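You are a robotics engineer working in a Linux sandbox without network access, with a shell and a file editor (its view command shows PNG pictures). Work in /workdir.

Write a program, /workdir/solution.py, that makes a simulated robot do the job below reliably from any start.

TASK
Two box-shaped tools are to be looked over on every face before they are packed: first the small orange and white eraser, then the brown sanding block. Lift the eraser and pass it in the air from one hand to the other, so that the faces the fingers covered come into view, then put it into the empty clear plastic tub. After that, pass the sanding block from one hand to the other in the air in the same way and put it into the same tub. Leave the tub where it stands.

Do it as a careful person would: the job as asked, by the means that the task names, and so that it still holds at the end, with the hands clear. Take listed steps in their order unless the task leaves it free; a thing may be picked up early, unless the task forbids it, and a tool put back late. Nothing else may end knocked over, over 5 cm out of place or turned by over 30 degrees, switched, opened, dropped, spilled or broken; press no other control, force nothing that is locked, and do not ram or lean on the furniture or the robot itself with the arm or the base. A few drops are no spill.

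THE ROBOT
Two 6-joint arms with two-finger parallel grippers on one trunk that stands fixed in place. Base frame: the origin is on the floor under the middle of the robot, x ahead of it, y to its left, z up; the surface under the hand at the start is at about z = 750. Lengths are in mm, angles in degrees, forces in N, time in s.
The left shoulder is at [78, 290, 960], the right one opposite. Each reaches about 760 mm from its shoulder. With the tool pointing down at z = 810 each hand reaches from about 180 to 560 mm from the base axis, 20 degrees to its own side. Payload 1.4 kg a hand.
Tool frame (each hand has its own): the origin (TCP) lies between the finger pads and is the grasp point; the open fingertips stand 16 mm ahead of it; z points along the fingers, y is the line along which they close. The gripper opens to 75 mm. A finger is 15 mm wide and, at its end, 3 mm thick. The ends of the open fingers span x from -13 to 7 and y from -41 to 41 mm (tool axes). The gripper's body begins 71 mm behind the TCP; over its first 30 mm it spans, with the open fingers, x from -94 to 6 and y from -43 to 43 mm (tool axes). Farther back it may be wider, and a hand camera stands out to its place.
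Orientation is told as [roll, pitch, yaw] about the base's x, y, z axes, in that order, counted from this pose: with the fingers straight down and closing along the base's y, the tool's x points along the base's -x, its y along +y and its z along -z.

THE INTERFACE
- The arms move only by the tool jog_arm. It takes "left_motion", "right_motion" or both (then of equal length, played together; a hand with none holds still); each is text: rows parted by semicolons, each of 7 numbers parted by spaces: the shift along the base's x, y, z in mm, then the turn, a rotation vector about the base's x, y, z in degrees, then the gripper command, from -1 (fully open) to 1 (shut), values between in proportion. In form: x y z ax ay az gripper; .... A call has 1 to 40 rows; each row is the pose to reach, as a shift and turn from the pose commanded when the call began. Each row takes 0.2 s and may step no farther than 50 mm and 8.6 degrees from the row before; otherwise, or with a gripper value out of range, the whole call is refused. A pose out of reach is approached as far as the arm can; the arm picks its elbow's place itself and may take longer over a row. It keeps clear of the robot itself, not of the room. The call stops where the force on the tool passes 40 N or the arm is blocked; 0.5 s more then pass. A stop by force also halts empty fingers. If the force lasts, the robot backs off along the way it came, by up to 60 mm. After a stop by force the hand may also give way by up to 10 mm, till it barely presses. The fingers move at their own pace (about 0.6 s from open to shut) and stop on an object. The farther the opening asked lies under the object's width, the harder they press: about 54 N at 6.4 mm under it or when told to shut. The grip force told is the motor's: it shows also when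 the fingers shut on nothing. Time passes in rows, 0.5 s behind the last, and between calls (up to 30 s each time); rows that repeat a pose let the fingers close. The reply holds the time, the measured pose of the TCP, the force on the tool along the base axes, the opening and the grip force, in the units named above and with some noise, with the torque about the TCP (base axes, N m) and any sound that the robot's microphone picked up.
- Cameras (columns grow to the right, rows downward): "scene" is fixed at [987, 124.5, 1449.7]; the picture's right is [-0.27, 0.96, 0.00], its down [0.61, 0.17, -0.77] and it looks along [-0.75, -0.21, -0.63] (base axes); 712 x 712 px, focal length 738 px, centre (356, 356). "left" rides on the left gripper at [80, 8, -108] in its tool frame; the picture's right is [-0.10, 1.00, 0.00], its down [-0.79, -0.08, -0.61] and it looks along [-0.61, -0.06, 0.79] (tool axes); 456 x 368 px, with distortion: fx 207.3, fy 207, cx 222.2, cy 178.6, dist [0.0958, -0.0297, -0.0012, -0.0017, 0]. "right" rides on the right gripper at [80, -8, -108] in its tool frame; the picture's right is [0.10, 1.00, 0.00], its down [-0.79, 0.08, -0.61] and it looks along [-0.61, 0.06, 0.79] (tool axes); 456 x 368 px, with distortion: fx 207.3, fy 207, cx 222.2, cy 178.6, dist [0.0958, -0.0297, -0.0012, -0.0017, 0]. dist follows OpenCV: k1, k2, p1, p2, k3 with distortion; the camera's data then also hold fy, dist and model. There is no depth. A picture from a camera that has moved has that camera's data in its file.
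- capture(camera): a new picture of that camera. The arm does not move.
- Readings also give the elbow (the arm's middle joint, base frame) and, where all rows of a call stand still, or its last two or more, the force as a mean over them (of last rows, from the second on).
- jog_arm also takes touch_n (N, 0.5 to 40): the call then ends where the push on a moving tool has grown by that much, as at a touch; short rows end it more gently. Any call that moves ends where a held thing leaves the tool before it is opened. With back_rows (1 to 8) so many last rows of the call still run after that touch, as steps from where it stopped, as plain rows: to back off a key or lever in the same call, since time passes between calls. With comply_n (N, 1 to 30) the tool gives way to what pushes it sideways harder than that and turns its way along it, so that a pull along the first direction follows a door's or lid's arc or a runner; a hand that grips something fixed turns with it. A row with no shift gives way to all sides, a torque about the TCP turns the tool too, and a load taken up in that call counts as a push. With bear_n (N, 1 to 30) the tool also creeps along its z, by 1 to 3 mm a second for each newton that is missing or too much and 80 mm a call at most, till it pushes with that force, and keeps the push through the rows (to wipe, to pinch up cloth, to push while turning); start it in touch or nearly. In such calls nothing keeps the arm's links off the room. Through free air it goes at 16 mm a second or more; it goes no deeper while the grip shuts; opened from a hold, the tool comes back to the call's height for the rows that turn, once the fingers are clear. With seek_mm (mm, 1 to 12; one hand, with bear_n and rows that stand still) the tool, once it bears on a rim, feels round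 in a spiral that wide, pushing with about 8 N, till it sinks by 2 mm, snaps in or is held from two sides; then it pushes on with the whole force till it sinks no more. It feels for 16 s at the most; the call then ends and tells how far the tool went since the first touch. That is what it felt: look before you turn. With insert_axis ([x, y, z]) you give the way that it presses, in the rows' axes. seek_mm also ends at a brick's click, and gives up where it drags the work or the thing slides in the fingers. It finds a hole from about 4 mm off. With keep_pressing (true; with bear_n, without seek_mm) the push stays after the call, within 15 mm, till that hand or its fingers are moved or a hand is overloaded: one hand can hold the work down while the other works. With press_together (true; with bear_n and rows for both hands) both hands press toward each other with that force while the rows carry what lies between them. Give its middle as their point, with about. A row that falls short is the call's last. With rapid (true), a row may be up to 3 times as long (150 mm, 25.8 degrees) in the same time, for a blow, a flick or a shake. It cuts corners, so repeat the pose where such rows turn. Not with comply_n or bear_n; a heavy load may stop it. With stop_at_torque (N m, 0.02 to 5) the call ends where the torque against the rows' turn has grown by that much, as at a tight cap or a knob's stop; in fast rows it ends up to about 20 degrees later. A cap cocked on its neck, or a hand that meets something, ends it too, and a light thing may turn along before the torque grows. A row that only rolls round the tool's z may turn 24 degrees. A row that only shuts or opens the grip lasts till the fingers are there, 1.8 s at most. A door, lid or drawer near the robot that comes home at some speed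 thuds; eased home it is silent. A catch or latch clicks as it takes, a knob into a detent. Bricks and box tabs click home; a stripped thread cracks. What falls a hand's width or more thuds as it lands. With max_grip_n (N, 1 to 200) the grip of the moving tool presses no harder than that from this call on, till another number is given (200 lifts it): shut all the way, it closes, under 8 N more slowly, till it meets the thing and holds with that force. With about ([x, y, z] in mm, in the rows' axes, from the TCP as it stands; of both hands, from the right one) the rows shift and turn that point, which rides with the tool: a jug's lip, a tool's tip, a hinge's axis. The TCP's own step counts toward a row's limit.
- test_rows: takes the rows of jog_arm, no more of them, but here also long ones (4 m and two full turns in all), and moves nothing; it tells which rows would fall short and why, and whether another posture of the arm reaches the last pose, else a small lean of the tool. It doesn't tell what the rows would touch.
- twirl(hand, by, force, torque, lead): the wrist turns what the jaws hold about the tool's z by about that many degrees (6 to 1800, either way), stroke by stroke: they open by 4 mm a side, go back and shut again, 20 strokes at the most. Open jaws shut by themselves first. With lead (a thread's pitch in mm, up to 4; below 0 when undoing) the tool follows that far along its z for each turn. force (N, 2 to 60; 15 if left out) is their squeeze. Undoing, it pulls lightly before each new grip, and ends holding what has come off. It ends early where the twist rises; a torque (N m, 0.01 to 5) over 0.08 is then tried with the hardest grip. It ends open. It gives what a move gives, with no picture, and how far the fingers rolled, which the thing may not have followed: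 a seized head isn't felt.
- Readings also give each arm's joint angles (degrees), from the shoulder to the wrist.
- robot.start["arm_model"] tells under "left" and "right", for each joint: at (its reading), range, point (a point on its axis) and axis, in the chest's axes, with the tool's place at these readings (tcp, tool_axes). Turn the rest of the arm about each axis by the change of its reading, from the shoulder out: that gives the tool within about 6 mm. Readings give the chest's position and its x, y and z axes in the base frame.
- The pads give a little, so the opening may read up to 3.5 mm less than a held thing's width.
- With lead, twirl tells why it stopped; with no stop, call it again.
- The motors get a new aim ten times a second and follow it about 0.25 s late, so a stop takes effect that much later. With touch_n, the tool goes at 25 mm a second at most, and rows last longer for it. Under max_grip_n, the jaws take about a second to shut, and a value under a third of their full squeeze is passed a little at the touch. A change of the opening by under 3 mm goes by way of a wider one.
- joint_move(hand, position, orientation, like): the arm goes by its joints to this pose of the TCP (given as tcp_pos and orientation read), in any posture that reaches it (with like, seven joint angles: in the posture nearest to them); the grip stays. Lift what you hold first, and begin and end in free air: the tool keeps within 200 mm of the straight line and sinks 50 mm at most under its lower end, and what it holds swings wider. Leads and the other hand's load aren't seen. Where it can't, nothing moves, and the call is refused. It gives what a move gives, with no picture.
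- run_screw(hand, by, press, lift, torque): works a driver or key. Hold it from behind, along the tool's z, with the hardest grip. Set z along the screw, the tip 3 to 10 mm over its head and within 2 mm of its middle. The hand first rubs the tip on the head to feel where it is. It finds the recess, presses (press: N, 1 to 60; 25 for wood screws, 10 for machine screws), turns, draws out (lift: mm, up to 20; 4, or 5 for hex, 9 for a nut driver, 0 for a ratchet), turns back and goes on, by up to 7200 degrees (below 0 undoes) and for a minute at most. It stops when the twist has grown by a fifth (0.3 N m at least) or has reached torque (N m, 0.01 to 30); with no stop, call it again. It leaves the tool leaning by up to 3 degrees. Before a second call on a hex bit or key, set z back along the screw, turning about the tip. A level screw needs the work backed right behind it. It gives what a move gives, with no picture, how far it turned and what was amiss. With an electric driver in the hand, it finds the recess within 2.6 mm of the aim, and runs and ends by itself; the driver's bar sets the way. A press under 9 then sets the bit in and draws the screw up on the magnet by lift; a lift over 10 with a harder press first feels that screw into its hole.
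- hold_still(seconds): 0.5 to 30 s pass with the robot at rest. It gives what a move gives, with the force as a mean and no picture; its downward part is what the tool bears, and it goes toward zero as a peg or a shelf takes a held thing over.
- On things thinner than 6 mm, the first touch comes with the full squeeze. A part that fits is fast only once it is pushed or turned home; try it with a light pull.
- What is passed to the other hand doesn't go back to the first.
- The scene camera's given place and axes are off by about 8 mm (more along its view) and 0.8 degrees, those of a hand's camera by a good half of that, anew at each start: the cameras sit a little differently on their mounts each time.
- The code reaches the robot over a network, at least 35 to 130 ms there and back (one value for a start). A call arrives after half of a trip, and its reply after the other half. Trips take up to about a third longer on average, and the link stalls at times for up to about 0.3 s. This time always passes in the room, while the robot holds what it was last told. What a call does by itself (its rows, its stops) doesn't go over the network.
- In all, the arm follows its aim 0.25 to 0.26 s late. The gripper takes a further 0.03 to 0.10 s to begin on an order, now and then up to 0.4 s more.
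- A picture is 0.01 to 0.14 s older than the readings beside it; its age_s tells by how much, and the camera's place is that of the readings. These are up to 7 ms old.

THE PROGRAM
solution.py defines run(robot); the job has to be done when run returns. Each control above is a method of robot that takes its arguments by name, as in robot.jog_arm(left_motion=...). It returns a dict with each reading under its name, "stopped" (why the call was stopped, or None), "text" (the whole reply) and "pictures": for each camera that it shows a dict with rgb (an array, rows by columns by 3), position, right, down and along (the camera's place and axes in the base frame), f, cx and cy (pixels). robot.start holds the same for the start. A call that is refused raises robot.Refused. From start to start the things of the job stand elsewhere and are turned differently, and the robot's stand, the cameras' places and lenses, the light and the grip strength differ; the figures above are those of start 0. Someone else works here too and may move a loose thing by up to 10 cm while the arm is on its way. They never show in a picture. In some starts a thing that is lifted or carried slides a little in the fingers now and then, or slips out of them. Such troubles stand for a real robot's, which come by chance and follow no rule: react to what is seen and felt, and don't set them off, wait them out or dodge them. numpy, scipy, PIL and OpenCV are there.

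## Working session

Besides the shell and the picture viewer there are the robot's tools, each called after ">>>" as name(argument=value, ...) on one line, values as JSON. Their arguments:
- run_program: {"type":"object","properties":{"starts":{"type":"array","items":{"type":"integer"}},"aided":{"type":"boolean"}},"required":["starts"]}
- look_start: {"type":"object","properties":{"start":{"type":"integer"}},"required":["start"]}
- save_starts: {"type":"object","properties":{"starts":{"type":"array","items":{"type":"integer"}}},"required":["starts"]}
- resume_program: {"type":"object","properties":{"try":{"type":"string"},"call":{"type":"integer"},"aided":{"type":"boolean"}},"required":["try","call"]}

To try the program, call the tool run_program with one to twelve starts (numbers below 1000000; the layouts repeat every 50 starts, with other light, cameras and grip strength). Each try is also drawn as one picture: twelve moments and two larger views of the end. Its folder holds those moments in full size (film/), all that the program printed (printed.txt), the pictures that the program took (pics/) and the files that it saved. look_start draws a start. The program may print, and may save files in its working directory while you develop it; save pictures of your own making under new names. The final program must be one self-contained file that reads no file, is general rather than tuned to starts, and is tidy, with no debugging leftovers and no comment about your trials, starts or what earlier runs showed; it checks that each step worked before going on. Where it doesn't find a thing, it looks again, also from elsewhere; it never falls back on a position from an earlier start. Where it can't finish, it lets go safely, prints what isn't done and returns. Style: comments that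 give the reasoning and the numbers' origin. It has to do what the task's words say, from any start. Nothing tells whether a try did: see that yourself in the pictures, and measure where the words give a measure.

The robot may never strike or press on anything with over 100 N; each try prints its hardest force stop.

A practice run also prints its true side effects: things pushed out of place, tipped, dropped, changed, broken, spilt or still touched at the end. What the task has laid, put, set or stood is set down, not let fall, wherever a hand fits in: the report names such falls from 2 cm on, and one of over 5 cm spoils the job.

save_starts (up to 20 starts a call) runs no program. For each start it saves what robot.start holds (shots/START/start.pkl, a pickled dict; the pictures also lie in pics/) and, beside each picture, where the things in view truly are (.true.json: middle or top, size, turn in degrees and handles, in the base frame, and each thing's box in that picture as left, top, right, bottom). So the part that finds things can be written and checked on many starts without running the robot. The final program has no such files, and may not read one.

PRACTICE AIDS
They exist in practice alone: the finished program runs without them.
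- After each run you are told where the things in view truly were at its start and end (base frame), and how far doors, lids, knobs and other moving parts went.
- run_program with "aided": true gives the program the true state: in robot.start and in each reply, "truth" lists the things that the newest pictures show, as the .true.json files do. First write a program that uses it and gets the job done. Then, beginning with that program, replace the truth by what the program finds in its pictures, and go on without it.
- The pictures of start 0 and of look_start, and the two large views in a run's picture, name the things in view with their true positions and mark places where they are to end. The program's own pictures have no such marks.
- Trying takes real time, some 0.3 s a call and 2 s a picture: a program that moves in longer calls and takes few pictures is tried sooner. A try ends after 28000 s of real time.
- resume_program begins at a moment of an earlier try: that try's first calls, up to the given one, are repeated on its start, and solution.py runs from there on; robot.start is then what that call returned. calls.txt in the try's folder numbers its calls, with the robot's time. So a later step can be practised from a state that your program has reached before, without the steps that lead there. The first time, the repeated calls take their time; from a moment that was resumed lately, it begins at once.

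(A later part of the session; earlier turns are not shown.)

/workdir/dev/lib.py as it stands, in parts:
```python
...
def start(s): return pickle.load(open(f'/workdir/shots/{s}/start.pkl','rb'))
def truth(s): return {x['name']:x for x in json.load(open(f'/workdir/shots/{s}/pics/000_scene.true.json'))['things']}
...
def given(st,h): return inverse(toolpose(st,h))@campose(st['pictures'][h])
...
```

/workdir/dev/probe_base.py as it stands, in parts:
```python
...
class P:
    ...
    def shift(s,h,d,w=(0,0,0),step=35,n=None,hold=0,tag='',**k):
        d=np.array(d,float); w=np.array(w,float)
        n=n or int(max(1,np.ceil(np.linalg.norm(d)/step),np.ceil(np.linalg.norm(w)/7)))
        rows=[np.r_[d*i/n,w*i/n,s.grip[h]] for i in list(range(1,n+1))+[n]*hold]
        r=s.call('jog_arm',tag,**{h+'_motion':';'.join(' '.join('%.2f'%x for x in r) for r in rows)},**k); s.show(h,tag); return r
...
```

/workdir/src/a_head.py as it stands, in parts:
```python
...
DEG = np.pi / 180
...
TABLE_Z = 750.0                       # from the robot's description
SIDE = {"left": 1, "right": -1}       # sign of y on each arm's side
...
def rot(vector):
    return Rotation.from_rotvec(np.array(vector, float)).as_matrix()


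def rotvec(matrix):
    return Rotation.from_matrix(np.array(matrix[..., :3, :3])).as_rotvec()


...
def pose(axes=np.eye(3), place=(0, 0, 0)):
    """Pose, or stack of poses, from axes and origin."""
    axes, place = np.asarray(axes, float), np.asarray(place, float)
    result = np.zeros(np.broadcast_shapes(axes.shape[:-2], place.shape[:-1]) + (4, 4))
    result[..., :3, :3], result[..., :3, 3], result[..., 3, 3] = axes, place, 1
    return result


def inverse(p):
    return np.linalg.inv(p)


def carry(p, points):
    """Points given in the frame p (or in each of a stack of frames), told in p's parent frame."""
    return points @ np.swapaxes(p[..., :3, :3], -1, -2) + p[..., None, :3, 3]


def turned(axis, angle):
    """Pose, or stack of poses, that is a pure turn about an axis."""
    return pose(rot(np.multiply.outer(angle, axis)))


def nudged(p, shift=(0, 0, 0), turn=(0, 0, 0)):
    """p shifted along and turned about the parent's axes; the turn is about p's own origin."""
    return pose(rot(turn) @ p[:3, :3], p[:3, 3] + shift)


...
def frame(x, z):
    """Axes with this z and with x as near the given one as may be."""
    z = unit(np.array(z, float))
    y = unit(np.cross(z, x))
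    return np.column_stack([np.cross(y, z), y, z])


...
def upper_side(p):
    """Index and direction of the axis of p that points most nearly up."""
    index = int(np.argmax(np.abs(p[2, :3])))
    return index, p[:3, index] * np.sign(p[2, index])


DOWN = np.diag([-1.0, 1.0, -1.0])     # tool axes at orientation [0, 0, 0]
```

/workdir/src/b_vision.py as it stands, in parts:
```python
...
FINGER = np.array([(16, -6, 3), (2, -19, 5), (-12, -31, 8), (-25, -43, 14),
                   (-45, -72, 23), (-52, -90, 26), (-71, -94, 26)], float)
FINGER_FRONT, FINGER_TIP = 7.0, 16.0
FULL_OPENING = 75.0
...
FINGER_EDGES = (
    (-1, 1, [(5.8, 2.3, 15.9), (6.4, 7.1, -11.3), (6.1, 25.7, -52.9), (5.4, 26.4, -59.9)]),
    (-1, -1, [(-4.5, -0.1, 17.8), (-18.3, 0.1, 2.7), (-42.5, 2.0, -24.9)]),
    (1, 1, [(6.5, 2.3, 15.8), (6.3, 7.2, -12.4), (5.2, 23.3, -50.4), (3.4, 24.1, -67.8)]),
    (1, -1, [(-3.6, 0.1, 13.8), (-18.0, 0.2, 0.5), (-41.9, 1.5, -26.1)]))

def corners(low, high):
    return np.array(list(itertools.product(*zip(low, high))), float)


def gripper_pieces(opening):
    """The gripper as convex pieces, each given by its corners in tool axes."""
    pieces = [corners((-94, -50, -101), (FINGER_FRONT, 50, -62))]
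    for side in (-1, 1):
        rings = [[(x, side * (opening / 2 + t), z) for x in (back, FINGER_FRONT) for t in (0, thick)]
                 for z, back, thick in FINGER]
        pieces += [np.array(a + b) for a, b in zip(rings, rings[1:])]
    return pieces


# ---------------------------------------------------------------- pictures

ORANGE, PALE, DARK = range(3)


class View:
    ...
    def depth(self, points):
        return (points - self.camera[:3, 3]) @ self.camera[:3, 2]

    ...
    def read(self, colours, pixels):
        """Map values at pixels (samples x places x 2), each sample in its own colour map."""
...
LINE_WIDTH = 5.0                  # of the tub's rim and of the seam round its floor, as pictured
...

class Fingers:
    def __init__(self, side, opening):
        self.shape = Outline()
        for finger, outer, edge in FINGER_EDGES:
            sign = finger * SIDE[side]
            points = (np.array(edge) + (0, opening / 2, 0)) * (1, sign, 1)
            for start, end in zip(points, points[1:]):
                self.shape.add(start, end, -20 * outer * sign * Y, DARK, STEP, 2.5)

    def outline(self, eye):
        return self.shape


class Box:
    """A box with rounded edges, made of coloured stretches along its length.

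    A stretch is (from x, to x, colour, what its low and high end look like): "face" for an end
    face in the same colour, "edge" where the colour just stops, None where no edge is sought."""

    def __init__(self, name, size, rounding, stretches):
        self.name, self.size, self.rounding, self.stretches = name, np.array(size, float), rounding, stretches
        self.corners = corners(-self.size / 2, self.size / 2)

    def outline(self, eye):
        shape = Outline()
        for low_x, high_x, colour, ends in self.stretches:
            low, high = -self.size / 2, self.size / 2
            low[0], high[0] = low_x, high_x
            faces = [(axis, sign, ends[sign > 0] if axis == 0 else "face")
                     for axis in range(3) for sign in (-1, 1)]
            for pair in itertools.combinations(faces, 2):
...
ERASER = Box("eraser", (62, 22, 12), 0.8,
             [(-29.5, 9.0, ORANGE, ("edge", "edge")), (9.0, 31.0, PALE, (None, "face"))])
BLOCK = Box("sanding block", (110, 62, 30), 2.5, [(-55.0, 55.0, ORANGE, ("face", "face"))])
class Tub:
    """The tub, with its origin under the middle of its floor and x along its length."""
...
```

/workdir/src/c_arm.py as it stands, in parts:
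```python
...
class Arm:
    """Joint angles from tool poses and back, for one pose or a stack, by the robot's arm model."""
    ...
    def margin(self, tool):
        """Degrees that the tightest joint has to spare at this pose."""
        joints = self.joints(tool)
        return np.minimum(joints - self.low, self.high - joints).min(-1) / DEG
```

```bash
cd /workdir; python3 - <<'E'
p='src/a_head.py'; s=open(p).read()
s=s.replace('''DOWN = np.diag([-1.0, 1.0, -1.0])     # tool axes at orientation [0, 0, 0]
''','''DOWN = np.diag([-1.0, 1.0, -1.0])     # tool axes at orientation [0, 0, 0]
RIGHT_ANGLES = np.rint(Rotation.create_group("O").as_matrix())


def squaring(p, axes):
    """The turn by right angles that, put after p, brings its axes nearest to these."""
    return pose(RIGHT_ANGLES[np.argmax(np.einsum("ij,nij->n", p[:3, :3].T @ axes, RIGHT_ANGLES))])


def shifted(x=0.0, y=0.0, z=0.0):
    """Pose, or stack of poses, that is a pure shift."""
    return pose(place=np.stack(np.broadcast_arrays(x, y, z), -1))
''')
open(p,'w').write(s)
p='src/b_vision.py'; s=open(p).read()
s=s.replace('''    pieces = [corners((-94, -50, -101), (FINGER_FRONT, 50, -62))]
''','''    pieces = [corners((-94, -45, -101), (FINGER_FRONT, 45, -64))]
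''')
s=s.replace('''def corners(low, high):''','''# The hand camera, a 20 mm cube standing on its edge, and its stalk: x and z in tool axes.
CAMERA_OUTLINE = ((86, -101), (101, -116), (71, -116), (50, -112), (25, -112))


def corners(low, high):''')
s=s.replace('''

# ---------------------------------------------------------------- pictures
''','''

def gripper_points(opening, spacing=9):
    """Points along the gripper's edges in tool axes, the fingertips' eight corners first."""
    zs = np.linspace(FINGER_TIP, FINGER[-1, 0], 1 + int(np.ptp(FINGER[:, 0]) / spacing))
    backs, thicks = (np.interp(-zs, -FINGER[:, 0], FINGER[:, i]) for i in (1, 2))
    points = [(x, side * (opening / 2 + t), z) for z, back, thick in zip(zs, backs, thicks)
              for x in (back, FINGER_FRONT) for t in (0, thick) for side in (-1, 1)]
    points += [(x, y, -71) for x in (-94, -44, FINGER_FRONT) for y in (-43, 0, 43)]
    return np.array(points + [(x, y, z) for x, z in CAMERA_OUTLINE for y in (-19, 19)])


# ---------------------------------------------------------------- pictures
''')
s=s.replace('''        self.corners = corners(-self.size / 2, self.size / 2)
''','''        self.corners = corners(-self.size / 2, self.size / 2)
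        grid = np.array(list(itertools.product(*(np.linspace(-s / 2, s / 2, n)
                                                 for s, n in zip(self.size, (7, 3, 3))))))
        self.points = grid[np.isclose(np.abs(grid), self.size / 2).any(1)]

    def distance(self, local):
        """How far points, given in the box's axes, are from it; below zero inside."""
        return beyond(np.abs(local) - self.size / 2)
''')
s=s.replace('''class Fingers:
''','''def beyond(excess):
    """Signed distance from a box or rectangle, given how far a point is beyond each pair of sides."""
    return np.sqrt((np.maximum(excess, 0) ** 2).sum(-1)) + np.minimum(excess.max(-1), 0)


class Fingers:
''')
s=s.replace('''    def outline(self, eye):
        return self.shape


TUB = Tub()''','''    def outline(self, eye):
        return self.shape

    def distance(self, local, inside=False):
        """How far points that are to stay inside (or outside) are from the wall; below zero past it."""
        seam, rim = np.array(self.SEAM[:3]), np.array(self.RIM[:3]) - LINE_WIDTH / 2
        wall = seam + np.clip(local[..., 2:] / self.HEIGHT, 0, 1) * (rim - seam)
        out = beyond(np.abs(local[..., :2]) - wall[..., :2] + wall[..., 2:]) - wall[..., 2]
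        return beyond(np.stack([-out if inside else out - LINE_WIDTH, local[..., 2] - self.HEIGHT], -1))


TUB = Tub()''')
open(p,'w').write(s)
E
cat > src/c_plan.py <<'E'


# ---------------------------------------------------------------- planning

# Each plan is the cheapest of many candidates.  A cost grows with the square of what a
# candidate lacks of a comfortable margin; small costs on top prefer an upright tool.
SPARE = 14.0                          # degrees that each joint should have left
ROOM = 12.0                           # mm that the hand should keep from things
TRAVEL_Z = TABLE_Z + Tub.HEIGHT + 25  # on its way the hand stays above this, clear of the tub
MOST_LEAN = 26 * DEG


def search(cost, low, high):
    """The parameters of least cost: random tries, then ever smaller changes of the best ones."""
    chance = np.random.default_rng(0)
    low, high = np.array(low, float), np.array(high, float)
    tries = chance.uniform(low, high, (1200, len(low)))
    for spread in (0.15, 0.1, 0.06, 0.04, 0.02, 0.01):
        best = tries[np.argsort(cost(tries))[:20]]
        changes = chance.normal(size=(240, len(low))) * spread * (high - low)
        tries = np.vstack([best, np.clip(np.repeat(best, 12, 0) + changes, low, high)])
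    return tries[np.argmin(cost(tries))]


def lack(value, wanted):
    return np.maximum(wanted - value, 0) ** 2


def leaning(pitch, roll):
    """A turn about the tool's y, which leaves the pads' planes as they are, then about its x."""
    return turned(X, roll) @ turned(Y, pitch)


def reaching_to(tool, points, depth):
    """The tool poses, moved along their parent's z till the foremost of these points is at depth."""
    return shifted(z=depth - carry(tool, points)[..., 2].max(-1)) @ tool


def in_tub(tub, at):
    return bool(TUB.distance(carry(inverse(tub), at[None, :3, 3]) * (1, 1, 0), inside=True)[0] > 0)


def room_among(points, things, inside):
    """Least distance of each set of points from the tub and the boxes in things: {model: pose}."""
    room = np.full(points.shape[:-2], np.inf)
    for model, at in things.items():
        local = carry(inverse(at), points)
        room = np.minimum(room, (TUB.distance(local, inside) if model is TUB else model.distance(local)).min(-1))
    return room


class Grasp:
    """How a hand takes a lying box: by its two sides, near one end.

    The other end is then on the camera's side, where the fingers' edges are straight and
    leave most room for the second hand."""

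    def __init__(self, arm, box, at, others):
        index, up = upper_side(at)
        self.upright = squaring(at, frame(at[:3, 0 if index else 1], -up))
        length, self.width, height = np.abs(self.upright[:3, :3].T) @ box.size
        self.opening = min(self.width + 24, FULL_OPENING)
        # The tips stop short of the table: by 1 mm at a thin box, as they need all its height.
        self.depth = min(height - min(height / 12, 4), 28)
        self.arm, self.at, self.others, self.length, self.height = arm, at, others, length, height
        self.points = gripper_points(self.opening)
        self.inside = in_tub(others[TUB], at)
        choice = search(lambda tries: self.judge(tries)[0], (-1, -MOST_LEAN, -MOST_LEAN, 0), (1, MOST_LEAN, MOST_LEAN, 1))
        self.cost, self.spare, self.room, self.tool, self.way = (value[0] for value in self.judge(choice[None]))
        self.possible = index != 0 and self.spare > 3 and self.room > 2

    def judge(self, tries):
        flip, pitch, roll, slant = tries.T
        from_end = 13 + (self.length - 62) / 3        # the pads then cover about the outer third
        lean = shifted(x=from_end - self.length / 2) @ leaning(pitch, roll)
        # Leaning sideways, the tool is shifted so that the tips still straddle the box evenly.
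        lean = shifted(y=-lean[:, 1, 2] * (FINGER_TIP - self.depth / 2)) @ lean
        tool = self.upright @ turned(Z, np.pi * (flip > 0)) @ reaching_to(
            lean, self.points[:8], self.depth - self.height / 2)
        world = self.at @ tool
        way = -world[:, :3, 2] * slant[:, None] + Z * (1 - slant[:, None])
        way /= way[:, 2:]
        path = np.array([pose(place=rise * way) @ world for rise in (0, 15, 35, 95)])
        spare = self.arm.margin(path[[0, -1]]).min(0)
        room = room_among(carry(path[:3], self.points), self.others, self.inside).min(0)
        cost = (lack(spare, SPARE) + 2 * lack(room, ROOM) + 0.02 * lack(spare, 30)
                + (pitch / (8 * DEG)) ** 2 + (roll / (3 * DEG)) ** 2 + (1 - slant) ** 2)
        return cost, spare, room, tool, way @ self.at[:3, :3]


def second_grip(size, offset, pitch):
    """Tool pose of the second hand in a box's axes, if those are named as the tool's own.

    The tool stands back from the middle by offset.  Its tips reach over the middle of the
    pads' faces but stop 3 mm short of the far side, on which the box is to be stood."""
    tool = shifted(x=-offset) @ turned(Y, pitch)
    return reaching_to(tool, gripper_points(0)[:8], min(size[2] - 3, 38) - size[2] / 2)


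class Placing:
    """Where in the tub a hand sets a box down, and along which way it goes in and out.

    Far parts of the table can only be reached with a leaning tool.  Before the pass the grip
    is still open to choice (held is None), and is pitched so that the box stays level."""

    def __init__(self, arm, box, things, held=None, keep_from=None, across=(-40, 40)):
        self.arm, self.box, self.things, self.held, self.keep_from = arm, box, things, held, keep_from
        self.square = turned(X, 90 * DEG) if held is None else squaring(held, np.eye(3))
        self.size = np.abs(self.square[:3, :3].T) @ box.size
        self.opening = min(self.size[1] + 12, FULL_OPENING)
        self.points = gripper_points(self.opening)
        self.aside = across[0] * across[1] >= 0
        choice = search(lambda tries: self.judge(tries)[0],
                        (-55, across[0], -np.pi, -MOST_LEAN, -MOST_LEAN, -MOST_LEAN, 0),
                        (55, across[1], np.pi, MOST_LEAN, MOST_LEAN, MOST_LEAN, 1))
        self.pitch = choice[3]
        self.choice = choice #dev
        self.cost, self.spare, self.room, self.thing, self.way = (value[0] for value in self.judge(choice[None]))
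        self.possible = self.spare > 3 and self.room > 2

    def judge(self, tries):
        along, across, turn, pitch, tilt, roll, slant = tries.T
        if self.held is None:
            grip = self.square @ second_grip(self.size, self.size[0] / 4, pitch)
        else:
            grip, pitch = inverse(self.held), 0
        thing = shifted(along, across) @ turned(Z, turn) @ pose(DOWN) @ leaning(tilt, roll) @ inverse(self.square)
        thing = shifted(z=TUB.FLOOR - carry(thing, self.box.corners)[..., 2].min(-1)) @ thing
        tub = self.things[TUB]
        tool = tub @ thing @ grip
        way = -tool[:, :3, 2] * slant[:, None] + Z * (1 - slant[:, None])
        way /= way[:, 2:]
        rises = np.array([pose(place=rise * way) for rise in (0, 20, 45, 70, 95)])
        spare = self.arm.margin(rises[[0, -1]] @ tool).min(0)
        points = np.concatenate([carry(rises[:4] @ tool, self.points),
                                 carry(rises[:4] @ tub @ thing, self.box.points)], -2)
        room = room_among(points, self.things, True).min(0)
        # A box that is let go while tilted by more than some 20 degrees would topple.
        cost = (lack(spare, SPARE) + 2 * lack(room, ROOM) + 0.02 * lack(spare, 30) + (1 - slant) ** 2
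                + (pitch / (10 * DEG)) ** 2 + (tilt / (3 * DEG)) ** 2 + (roll / (4 * DEG)) ** 2)
        if self.keep_from:
            cost += lack(room_among(carry(tub @ thing, self.box.points), self.keep_from, True), 24) / 2
        if self.aside:
            cost += lack(np.abs(across), 22) / 10
        return cost, spare, room, thing, way @ tub[:3, :3]


def shared_placing(arms, tub):
    """The eraser's placing that leaves the block, which the other arm brings, a good place too."""
    plans = []
    for across in ((-40, 0), (0, 40)):
        block = Placing(arms[1], BLOCK, {TUB: tub}, across=across)
        eraser = Placing(arms[0], ERASER, {TUB: tub}, keep_from={BLOCK: tub @ block.thing})
        plans.append((block.cost + eraser.cost, eraser, block))
    return min(plans, key=lambda plan: plan[0])[1:]
E
cd dev; cat > t_plan.py <<'E'
from lib import *
def tp(T,n): 
    c=np.array(T[n]['centre'])-(0,0,35*(n=='scrap tub')); return pose(rot(T[n]['yaw']*DEG*Z),c)
def lean(R): 
    return np.degrees(np.arcsin([R[2,0],R[2,1]]))
for s in range(int(sys.argv[1]),int(sys.argv[2])):
    st=start(s); T=truth(s); A={h:Arm(st,h) for h in SIDE}; P={ERASER:tp(T,'eraser'),BLOCK:tp(T,'sanding block'),TUB:tp(T,'scrap tub')}
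    row=[]; t0=time.time()
    for b,h in ((ERASER,'right'),(BLOCK,'left')):
        g=Grasp(A[h],b,P[b],{k:v for k,v in P.items() if k is not b}); row.append('c%3.0f sp%3.0f rm%3.0f p%3.0f r%3.0f'%(g.cost,g.spare,min(g.room,99),*lean(P[b]@g.tool)))
    t1=time.time()
    e,b=shared_placing((A['left'],A['right']),P[TUB])
    gap=room_among(carry(e.thing,ERASER.points),{BLOCK:b.thing},True)
    for g in (e,b): row.append('c%3.0f sp%3.0f rm%3.0f u%3.0f v%3.0f y%4.0f p%3.0f t%3.0f r%3.0f'%(g.cost,g.spare,g.room,*g.choice[:2],*g.choice[2:6]/DEG))
    print('%2d'%s,' | '.join(row),'gap%3.0f %.1f %.1f'%(gap,t1-t0,time.time()-t1))
E
export OMP_NUM_THREADS=1 OPENBLAS_NUM_THREADS=1; python3 t_plan.py 0 20 > /tmp/p1 & python3 t_plan.py 20 40 > /tmp/p2; wait; cat /tmp/p1 /tmp/p2
```

```text
Traceback (most recent call last):
  File "/workdir/dev/t_plan.py", line 10, in <module>
    g=Grasp(A[h],b,P[b],{k:v for k,v in P.items() if k is not b}); row.append('c%3.0f sp%3.0f rm%3.0f p%3.0f r%3.0f'%(g.cost,g.spare,min(g.room,99),*lean(P[b]@g.tool)))
  File "/workdir/src/c_plan.py", line 68, in __init__
    choice = search(lambda tries: self.judge(tries)[0], (-1, -MOST_LEAN, -MOST_LEAN, 0), (1, MOST_LEAN, MOST_LEAN, 1))
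  File "/workdir/src/c_plan.py", line 19, in search
    best = tries[np.argsort(cost(tries))[:20]]
                            ~~~~^^^^^^^
  File "/workdir/src/c_plan.py", line 68, in <lambda>
    choice = search(lambda tries: self.judge(tries)[0], (-1, -MOST_LEAN, -MOST_LEAN, 0), (1, MOST_LEAN, MOST_LEAN, 1))
                                  ~~~~~~~~~~^^^^^^^
  File "/workdir/src/c_plan.py", line 84, in judge
    spare = self.arm.margin(path[[0, -1]]).min(0)
            ~~~~~~~~~~~~~~~^^^^^^^^^^^^^^^
  File "/workdir/src/c_arm.py", line 56, in margin
    joints = self.joints(tool)
  File "/workdir/src/c_arm.py", line 39, in joints
    motion = self.swing(0, -slew) @ motion
             ~~~~~~~~~~^^^^^^^^^^
  File "/workdir/src/c_arm.py", line 25, in swing
    return pose(place=point) @ turned(self.axes[joint], angle) @ pose(place=-point)
                               ~~~~~~^^^^^^^^^^^^^^^^^^^^^^^^^
  File "/workdir/src/a_head.py", line 66, in turned
    return pose(rot(np.multiply.outer(angle, axis)))
                ~~~^^^^^^^^^^^^^^^^^^^^^^^^^^^^^^^^
  File "/workdir/src/a_head.py", line 35, in rot
    return Rotation.from_rotvec(np.array(vector, float)).as_matrix()
           ~~~~~~~~~~~~~~~~~~~~^^^^^^^^^^^^^^^^^^^^^^^^^
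  File "scipy/spatial/transform/_rotation.pyx", line 1280, in scipy.spatial.transform._rotation.Rotation.from_rotvec
ValueError: Expected `rot_vec` to have shape (3,) or (N, 3), got (2, 1200, 3)
Traceback (most recent call last):
  File "/workdir/dev/t_plan.py", line 10, in <module>
    g=Grasp(A[h],b,P[b],{k:v for k,v in P.items() if k is not b}); row.append('c%3.0f sp%3.0f rm%3.0f p%3.0f r%3.0f'%(g.cost,g.spare,min(g.room,99),*lean(P[b]@g.tool)))
  File "/workdir/src/c_plan.py", line 68, in __init__
    choice = search(lambda tries: self.judge(tries)[0], (-1, -MOST_LEAN, -MOST_LEAN, 0), (1, MOST_LEAN, MOST_LEAN, 1))
  File "/workdir/src/c_plan.py", line 19, in search
    best = tries[np.argsort(cost(tries))[:20]]
                            ~~~~^^^^^^^
  File "/workdir/src/c_plan.py", line 68, in <lambda>
    choice = search(lambda tries: self.judge(tries)[0], (-1, -MOST_LEAN, -MOST_LEAN, 0), (1, MOST_LEAN, MOST_LEAN, 1))
                                  ~~~~~~~~~~^^^^^^^
  File "/workdir/src/c_plan.py", line 84, in judge
    spare = self.arm.margin(path[[0, -1]]).min(0)
            ~~~~~~~~~~~~~~~^^^^^^^^^^^^^^^
  File "/workdir/src/c_arm.py", line 56, in margin
    joints = self.joints(tool)
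  File "/workdir/src/c_arm.py", line 39, in joints
    motion = self.swing(0, -slew) @ motion
             ~~~~~~~~~~^^^^^^^^^^
  File "/workdir/src/c_arm.py", line 25, in swing
    return pose(place=point) @ turned(self.axes[joint], angle) @ pose(place=-point)
                               ~~~~~~^^^^^^^^^^^^^^^^^^^^^^^^^
  File "/workdir/src/a_head.py", line 66, in turned
    return pose(rot(np.multiply.outer(angle, axis)))
                ~~~^^^^^^^^^^^^^^^^^^^^^^^^^^^^^^^^
  File "/workdir/src/a_head.py", line 35, in rot
    return Rotation.from_rotvec(np.array(vector, float)).as_matrix()
           ~~~~~~~~~~~~~~~~~~~~^^^^^^^^^^^^^^^^^^^^^^^^^
  File "scipy/spatial/transform/_rotation.pyx", line 1280, in scipy.spatial.transform._rotation.Rotation.from_rotvec
ValueError: Expected `rot_vec` to have shape (3,) or (N, 3), got (2, 1200, 3)
```

```bash
cd /workdir; python3 - <<'E'
p='src/a_head.py'; s=open(p).read()
s=s.replace('''    return Rotation.from_rotvec(np.array(vector, float)).as_matrix()
''','''    vector = np.array(vector, float)
    return Rotation.from_rotvec(vector.reshape(-1, 3)).as_matrix().reshape(vector.shape + (3,))
''')
open(p,'w').write(s)
E
cd dev; export OMP_NUM_THREADS=1 OPENBLAS_NUM_THREADS=1; python3 t_plan.py 0 20 > /tmp/p1 & python3 t_plan.py 20 40 > /tmp/p2; wait; cat /tmp/p1 /tmp/p2
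```

```text
 0 c  2 sp 24 rm 66 p -5 r  2 | c  0 sp 28 rm 63 p -4 r  0 | c 16 sp 32 rm 11 u  3 v-26 y   3 p-10 t -5 r 12 | c  5 sp 22 rm 12 u  5 v 19 y-176 p  1 t -3 r  5 gap 22 0.7 1.7
 1 c  0 sp 30 rm 73 p -0 r -0 | c  0 sp 30 rm 99 p -1 r  0 | c 20 sp 24 rm 11 u 41 v-23 y-170 p -8 t -7 r -9 | c 12 sp 26 rm 14 u -4 v 14 y-168 p -8 t -7 r -1 gap 21 0.6 1.8
 2 c  0 sp 29 rm 99 p -2 r  0 | c  3 sp 26 rm 99 p-13 r -1 | c 21 sp 31 rm 12 u-18 v-27 y 173 p-15 t -5 r-14 | c 10 sp 30 rm 12 u -0 v 16 y  -9 p-20 t -2 r -3 gap 22 0.6 1.8
 3 c  7 sp 25 rm 60 p-19 r  1 | c  0 sp 27 rm 99 p  0 r  1 | c 38 sp 26 rm 10 u 41 v 25 y 173 p -9 t -5 r 11 | c 11 sp 26 rm 12 u 14 v-14 y 166 p -9 t -6 r  3 gap 18 0.6 2.0
 4 c  1 sp 29 rm 12 p -5 r -1 | c  0 sp 27 rm 43 p -4 r  0 | c 93 sp 18 rm  9 u-41 v-29 y   6 p-11 t-10 r 20 | c 38 sp 13 rm 12 u-13 v 16 y  11 p-15 t-14 r -5 gap 15 0.6 1.9
 5 c  0 sp 28 rm 99 p -2 r  0 | c  1 sp 24 rm 72 p  0 r -2 | c 31 sp 20 rm 11 u -3 v-25 y  -6 p-17 t -3 r 10 | c  9 sp 27 rm 12 u-13 v 17 y  -5 p-19 t -2 r -5 gap 18 0.6 1.9
 6 c  3 sp 26 rm 21 p-12 r -1 | c  0 sp 30 rm 99 p  0 r -0 | c 12 sp 36 rm 11 u 36 v-23 y-171 p-20 t -1 r-10 | c  8 sp 19 rm 12 u -3 v 17 y-171 p  4 t -4 r  1 gap 23 0.6 1.8
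 7 c  2 sp 26 rm 13 p-10 r  1 | c  0 sp 31 rm 12 p -0 r -0 | c 25 sp 22 rm 11 u -8 v-28 y 174 p-11 t -6 r-14 | c 27 sp 25 rm 12 u-12 v 19 y  -6 p-16 t-14 r -0 gap 22 0.6 1.7
 8 c  1 sp 24 rm 49 p  2 r -2 | c  2 sp 27 rm 85 p-11 r  0 | c 19 sp 18 rm 11 u  5 v-21 y   1 p -8 t -3 r  6 | c  6 sp 29 rm 12 u  0 v 20 y-178 p -9 t -1 r  8 gap 20 0.6 2.0
 9 c  0 sp 29 rm 66 p -1 r  0 | c  2 sp 26 rm 99 p-10 r  1 | c 19 sp 15 rm 11 u 39 v 25 y 180 p -3 t -1 r 11 | c  8 sp 25 rm 12 u -9 v-18 y 180 p -9 t -6 r -5 gap 21 0.7 2.0
10 c  0 sp 28 rm 49 p -4 r  0 | c  2 sp 27 rm 99 p-10 r  0 | c 52 sp 16 rm 11 u 40 v 26 y 180 p  4 t -0 r 22 | c 18 sp 22 rm 12 u -4 v-17 y-180 p-26 t -7 r -4 gap 19 0.7 2.0
11 c  4 sp 21 rm 99 p  1 r -4 | c  7 sp 24 rm 78 p-17 r -4 | c 19 sp 22 rm 11 u-34 v-25 y  -5 p-17 t -7 r 11 | c 10 sp 19 rm 12 u -3 v 20 y  -2 p -9 t  2 r-10 gap 24 0.6 2.1
12 c  0 sp 31 rm 99 p -0 r -0 | c  0 sp 31 rm 99 p -0 r -0 | c 48 sp 25 rm 10 u 42 v-25 y-170 p-15 t -8 r -8 | c 24 sp 22 rm 12 u 15 v 13 y-163 p-25 t -8 r -1 gap 17 0.6 2.0
13 c  0 sp 29 rm 99 p -2 r  0 | c  1 sp 26 rm 17 p -7 r  1 | c 18 sp 21 rm 11 u -2 v-25 y   1 p-17 t -0 r 12 | c 13 sp 23 rm 13 u -9 v 18 y-179 p-18 t -2 r 10 gap 21 0.7 2.1
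14 c  6 sp 25 rm 83 p-18 r -0 | c  1 sp 27 rm 40 p -8 r -0 | c 23 sp 24 rm 11 u 18 v 26 y 179 p -7 t -1 r 11 | c 13 sp 23 rm 12 u  6 v-16 y 180 p -4 t -9 r -1 gap 19 0.6 2.0
15 c  1 sp 27 rm 99 p -6 r -1 | c  0 sp 28 rm 99 p -4 r  0 | c 15 sp 35 rm 11 u-24 v 24 y   4 p -9 t -1 r-10 | c  8 sp 18 rm 12 u 11 v-17 y   9 p -9 t -2 r  2 gap 20 0.6 1.9
16 c  0 sp 30 rm 55 p -0 r  0 | c  0 sp 29 rm 99 p -1 r -0 | c 14 sp 43 rm 12 u  4 v-25 y 177 p-10 t -1 r-11 | c  6 sp 27 rm 12 u 10 v 18 y  -3 p-16 t -1 r -6 gap 21 0.6 2.0
17 c  0 sp 30 rm 99 p  0 r  0 | c  0 sp 28 rm 55 p -3 r -1 | c 27 sp 54 rm 12 u 27 v-25 y   3 p-17 t -4 r 13 | c 44 sp 14 rm 12 u  4 v 12 y   4 p-26 t -9 r-14 gap 19 0.7 2.0
18 c  0 sp 35 rm 58 p -0 r -0 | c  0 sp 28 rm 87 p -2 r  1 | c 16 sp 29 rm 11 u 39 v-25 y-178 p -2 t -2 r-11 | c  9 sp 28 rm 12 u-14 v 15 y   4 p-16 t -2 r -4 gap 20 0.7 1.9
19 c  0 sp 29 rm 12 p -3 r -0 | c  0 sp 29 rm 97 p  1 r -0 | c 18 sp 29 rm 11 u 32 v 26 y 180 p  0 t -2 r 11 | c  7 sp 25 rm 13 u -0 v-16 y 180 p -9 t -3 r -6 gap 20 0.6 2.0
20 c  0 sp 30 rm 75 p -1 r  0 | c  1 sp 26 rm 99 p -7 r -1 | c 77 sp 13 rm 10 u  1 v-26 y -10 p -8 t-11 r 25 | c  9 sp 27 rm 13 u  4 v 18 y  -5 p-18 t -3 r -5 gap 19 0.6 1.9
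21 c  3 sp 25 rm 99 p-12 r  1 | c  0 sp 28 rm 68 p -4 r -0 | c 24 sp 26 rm 12 u-20 v-25 y   1 p-21 t  2 r 13 | c 22 sp 17 rm 14 u  5 v 17 y  -1 p-20 t -1 r-13 gap 20 0.6 1.8
22 c  4 sp 21 rm 99 p -0 r  4 | c  1 sp 28 rm 95 p -6 r -0 | c 21 sp 37 rm 10 u-18 v-25 y  -6 p-15 t -3 r 10 | c  9 sp 23 rm 13 u  3 v 16 y  -5 p -8 t  0 r -7 gap 21 0.6 1.9
23 c  2 sp 25 rm 34 p-10 r  2 | c  0 sp 34 rm 99 p  0 r  0 | c 42 sp 16 rm 10 u 41 v 23 y 170 p -3 t -4 r 19 | c  9 sp 25 rm 12 u -2 v-15 y 166 p -8 t -5 r  3 gap 20 0.6 1.9
24 c  1 sp 26 rm 35 p -5 r -1 | c  0 sp 28 rm 99 p -3 r -0 | c 28 sp 52 rm 11 u  2 v-26 y  -3 p-12 t -4 r 12 | c 11 sp 22 rm 15 u -3 v 16 y  -3 p-16 t  1 r -7 gap 19 0.6 1.8
25 c  3 sp 26 rm 67 p-12 r  1 | c  2 sp 26 rm 99 p-11 r -1 | c116 sp 15 rm  7 u 45 v 21 y-180 p-20 t -6 r  5 | c 92 sp 13 rm 11 u-11 v -9 y 178 p  6 t-14 r-26 gap 14 0.6 1.9
26 c  2 sp 25 rm 19 p -9 r  2 | c  1 sp 27 rm 64 p -8 r  0 | c 23 sp 25 rm 11 u 18 v 28 y -10 p-18 t  3 r-15 | c 14 sp 24 rm 12 u 13 v-17 y 171 p-21 t -7 r -2 gap 22 0.6 1.9
27 c  1 sp 26 rm 75 p  1 r  1 | c  0 sp 28 rm 99 p -4 r  0 | c 20 sp 39 rm 11 u -6 v 26 y   1 p -6 t -4 r-11 | c  9 sp 33 rm 12 u  8 v-17 y 180 p-19 t  1 r -6 gap 21 0.6 1.8
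28 c  5 sp 25 rm 86 p-16 r  2 | c  0 sp 28 rm 87 p -4 r  1 | c 15 sp 32 rm 12 u  1 v-23 y  -1 p -8 t -4 r 10 | c  9 sp 23 rm 12 u -3 v 19 y 180 p-14 t -2 r  8 gap 21 0.6 1.8
29 c  3 sp 26 rm 99 p-12 r  1 | c  2 sp 23 rm 99 p -0 r -2 | c 12 sp 35 rm 12 u-32 v 22 y  11 p-16 t -4 r -9 | c 11 sp 20 rm 11 u  5 v-17 y  10 p-12 t -6 r -1 gap 22 0.6 2.2
30 c  0 sp 31 rm 69 p -0 r -0 | c  0 sp 28 rm 74 p  1 r -0 | c 12 sp 38 rm 12 u 38 v 24 y 180 p -5 t  1 r 10 | c 17 sp 20 rm 13 u -1 v-18 y-180 p-16 t -5 r-11 gap 21 0.7 1.8
31 c  0 sp 29 rm 22 p -1 r -0 | c  1 sp 28 rm 99 p -7 r  0 | c 11 sp 25 rm 12 u 32 v 23 y 176 p -9 t  1 r 10 | c  5 sp 29 rm 12 u -7 v-18 y 176 p -9 t  2 r -5 gap 22 0.6 2.0
32 c  0 sp 30 rm 85 p  0 r  0 | c  1 sp 28 rm 49 p -6 r -0 | c 18 sp 35 rm 10 u-40 v-24 y  -4 p-17 t -4 r  9 | c 13 sp 22 rm 14 u  5 v 18 y  -2 p-19 t  1 r-10 gap 21 0.7 2.0
33 c  2 sp 24 rm 99 p -5 r  2 | c  1 sp 27 rm 90 p -7 r -0 | c  8 sp 33 rm 12 u-21 v 23 y   1 p -9 t -3 r -9 | c 26 sp 22 rm 12 u -7 v-21 y-180 p-25 t-12 r -6 gap 23 0.7 2.0
34 c  1 sp 24 rm 62 p  4 r -0 | c  2 sp 27 rm 99 p-10 r  0 | c 17 sp 34 rm 11 u-10 v-25 y 173 p-14 t  2 r-11 | c  9 sp 32 rm 12 u  3 v 17 y  -6 p-19 t -3 r -4 gap 21 0.6 2.0
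35 c  1 sp 25 rm 87 p -5 r  2 | c  0 sp 27 rm 60 p -4 r -1 | c 18 sp 26 rm 11 u-33 v-25 y  -2 p-20 t  4 r 11 | c  7 sp 36 rm 13 u -8 v 18 y  -4 p-12 t -4 r -5 gap 22 0.6 2.0
36 c  1 sp 22 rm 86 p  4 r  1 | c  0 sp 29 rm 99 p -1 r  0 | c 17 sp 49 rm 11 u-42 v-21 y  -9 p-15 t -7 r  7 | c  6 sp 25 rm 12 u  3 v 17 y  -9 p -2 t -5 r  0 gap 22 0.6 2.0
37 c 22 sp 15 rm 99 p-26 r -8 | c  1 sp 27 rm 42 p -8 r -0 | c 46 sp 13 rm 10 u 39 v 24 y 170 p-13 t -0 r 16 | c 13 sp 33 rm 12 u  2 v-13 y 170 p-19 t -1 r -1 gap 19 0.6 2.1
38 c  2 sp 25 rm 13 p -8 r -2 | c  1 sp 27 rm 19 p -5 r  1 | c 19 sp 40 rm 12 u-40 v-23 y  -5 p-11 t -8 r  9 | c  8 sp 33 rm 12 u  4 v 17 y  -6 p-18 t  0 r -5 gap 21 0.6 2.0
39 c  0 sp 29 rm 49 p -1 r -0 | c  0 sp 28 rm 71 p  1 r -0 | c 16 sp 37 rm 11 u 28 v-25 y-179 p -2 t -1 r-10 | c 11 sp 31 rm 12 u 12 v 17 y   1 p-21 t -3 r -5 gap 20 0.6 1.9
```

```bash
cd /workdir/dev; cat > t_opt.py <<'E'
from lib import *
import lib
from scipy.optimize import differential_evolution as de
def tp(T,n): 
    c=np.array(T[n]['centre'])-(0,0,35*(n=='scrap tub')); return pose(rot(T[n]['yaw']*DEG*Z),c)
s0=lib.search
def mk(strategy,pop,it,rec=0.8):
    return lambda cost,lo,hi: de(lambda x:cost(x.T),list(zip(lo,hi)),strategy=strategy,popsize=pop,maxiter=it,seed=0,vectorized=True,updating='deferred',polish=False,tol=0.01,recombination=rec).x
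def s1(cost,low,high):
    chance = np.random.default_rng(0)
    low, high = np.array(low, float), np.array(high, float)
    tries = chance.uniform(low, high, (1500, len(low)))
    best=tries[np.argsort(cost(tries))[:16]]
    for spread in np.geomspace(0.12,0.008,24):
        tries=np.clip(best[:,None]+chance.normal(size=(16,16,len(low)))*spread*(high-low),low,high); tries[:,0]=best
        c=cost(tries.reshape(-1,len(low))).reshape(16,16); best=tries[np.arange(16),c.argmin(1)]
    return best[np.argmin(c.min(1))]
for name,f in (('own',s0),('own2',s1),('best1',mk('best1bin',20,60)),('ctb',mk('currenttobest1bin',25,60)),('rtb',mk('randtobest1bin',25,60,0.9))):
    lib.search=f; row=[]; t0=time.time()
    for s in (4,7,10,17,20,25,33,37):
        st=start(s); T=truth(s); A={h:Arm(st,h) for h in SIDE}; tub=tp(T,'scrap tub')
        row+=[Placing(A['right'],BLOCK,{TUB:tub}).cost,Placing(A['left'],ERASER,{TUB:tub}).cost]
    print(name,np.array(row),'%.1f'%((time.time()-t0)/16))
E
python3 t_opt.py
```

```text
own [17.  15.  14.8  2.3  9.3 32.3 25.4  0.6  2.9 54.2 70.8  7.5 13.4  2.2  3.5  5. ] 0.4
own2 [11.7 10.7 11.2  1.5  8.8 16.8 20.6  0.4  2.4 42.9 57.3  5.7  8.1  1.4  2.1  3.6] 0.8
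best1 [11.2  9.3 10.5  1.3  7.8 14.9 19.8  0.3  2.3 31.7 47.9  5.2  7.4  1.2  2.1  3.4] 1.2
ctb [11.2  9.1 10.5  1.7  8.1 18.  20.1  0.3  2.3 37.4 49.   5.7  8.4  1.2  2.1  3.4] 1.7
rtb [11.   7.9 10.5  1.3  7.7 13.9 20.1  0.3  2.3 33.6 47.7  7.3  7.7  1.2  2.   4.6] 1.7
```

```bash
cd /workdir/dev; python3 - <<'E'
from lib import *
np.set_printoptions(precision=2)
g=given(start(0),'left'); m=nudged(g,(-0.95,-1.04,1.12),np.array([-0.75,0,0.21])*DEG); at=g@inverse(m); print(at[:3,3],rotvec(at)/DEG)
for f,o,e in FINGER_EDGES:
    p=(np.array(e)+(0,37.5,0))*(1,f,1); q=carry(at,p)*(1,f,1)-(0,37.5,0); print(f,o,np.round(q,1).tolist())
E
```

```text
[ 0.92 -0.06 -1.22] [ 0.75  0.   -0.21]
-1 1 [[6.6, 2.6, 14.2], [7.2, 7.0, -13.1], [6.8, 25.1, -54.9], [6.1, 25.7, -62.0]]
-1 -1 [[-3.7, 0.2, 16.1], [-17.5, 0.1, 1.0], [-41.7, 1.6, -26.6]]
1 1 [[7.6, 2.0, 15.1], [7.4, 7.3, -13.0], [6.3, 23.9, -50.8], [4.5, 24.9, -68.2]]
1 -1 [[-2.5, -0.1, 13.1], [-16.9, 0.2, -0.2], [-40.8, 1.9, -26.8]]
```

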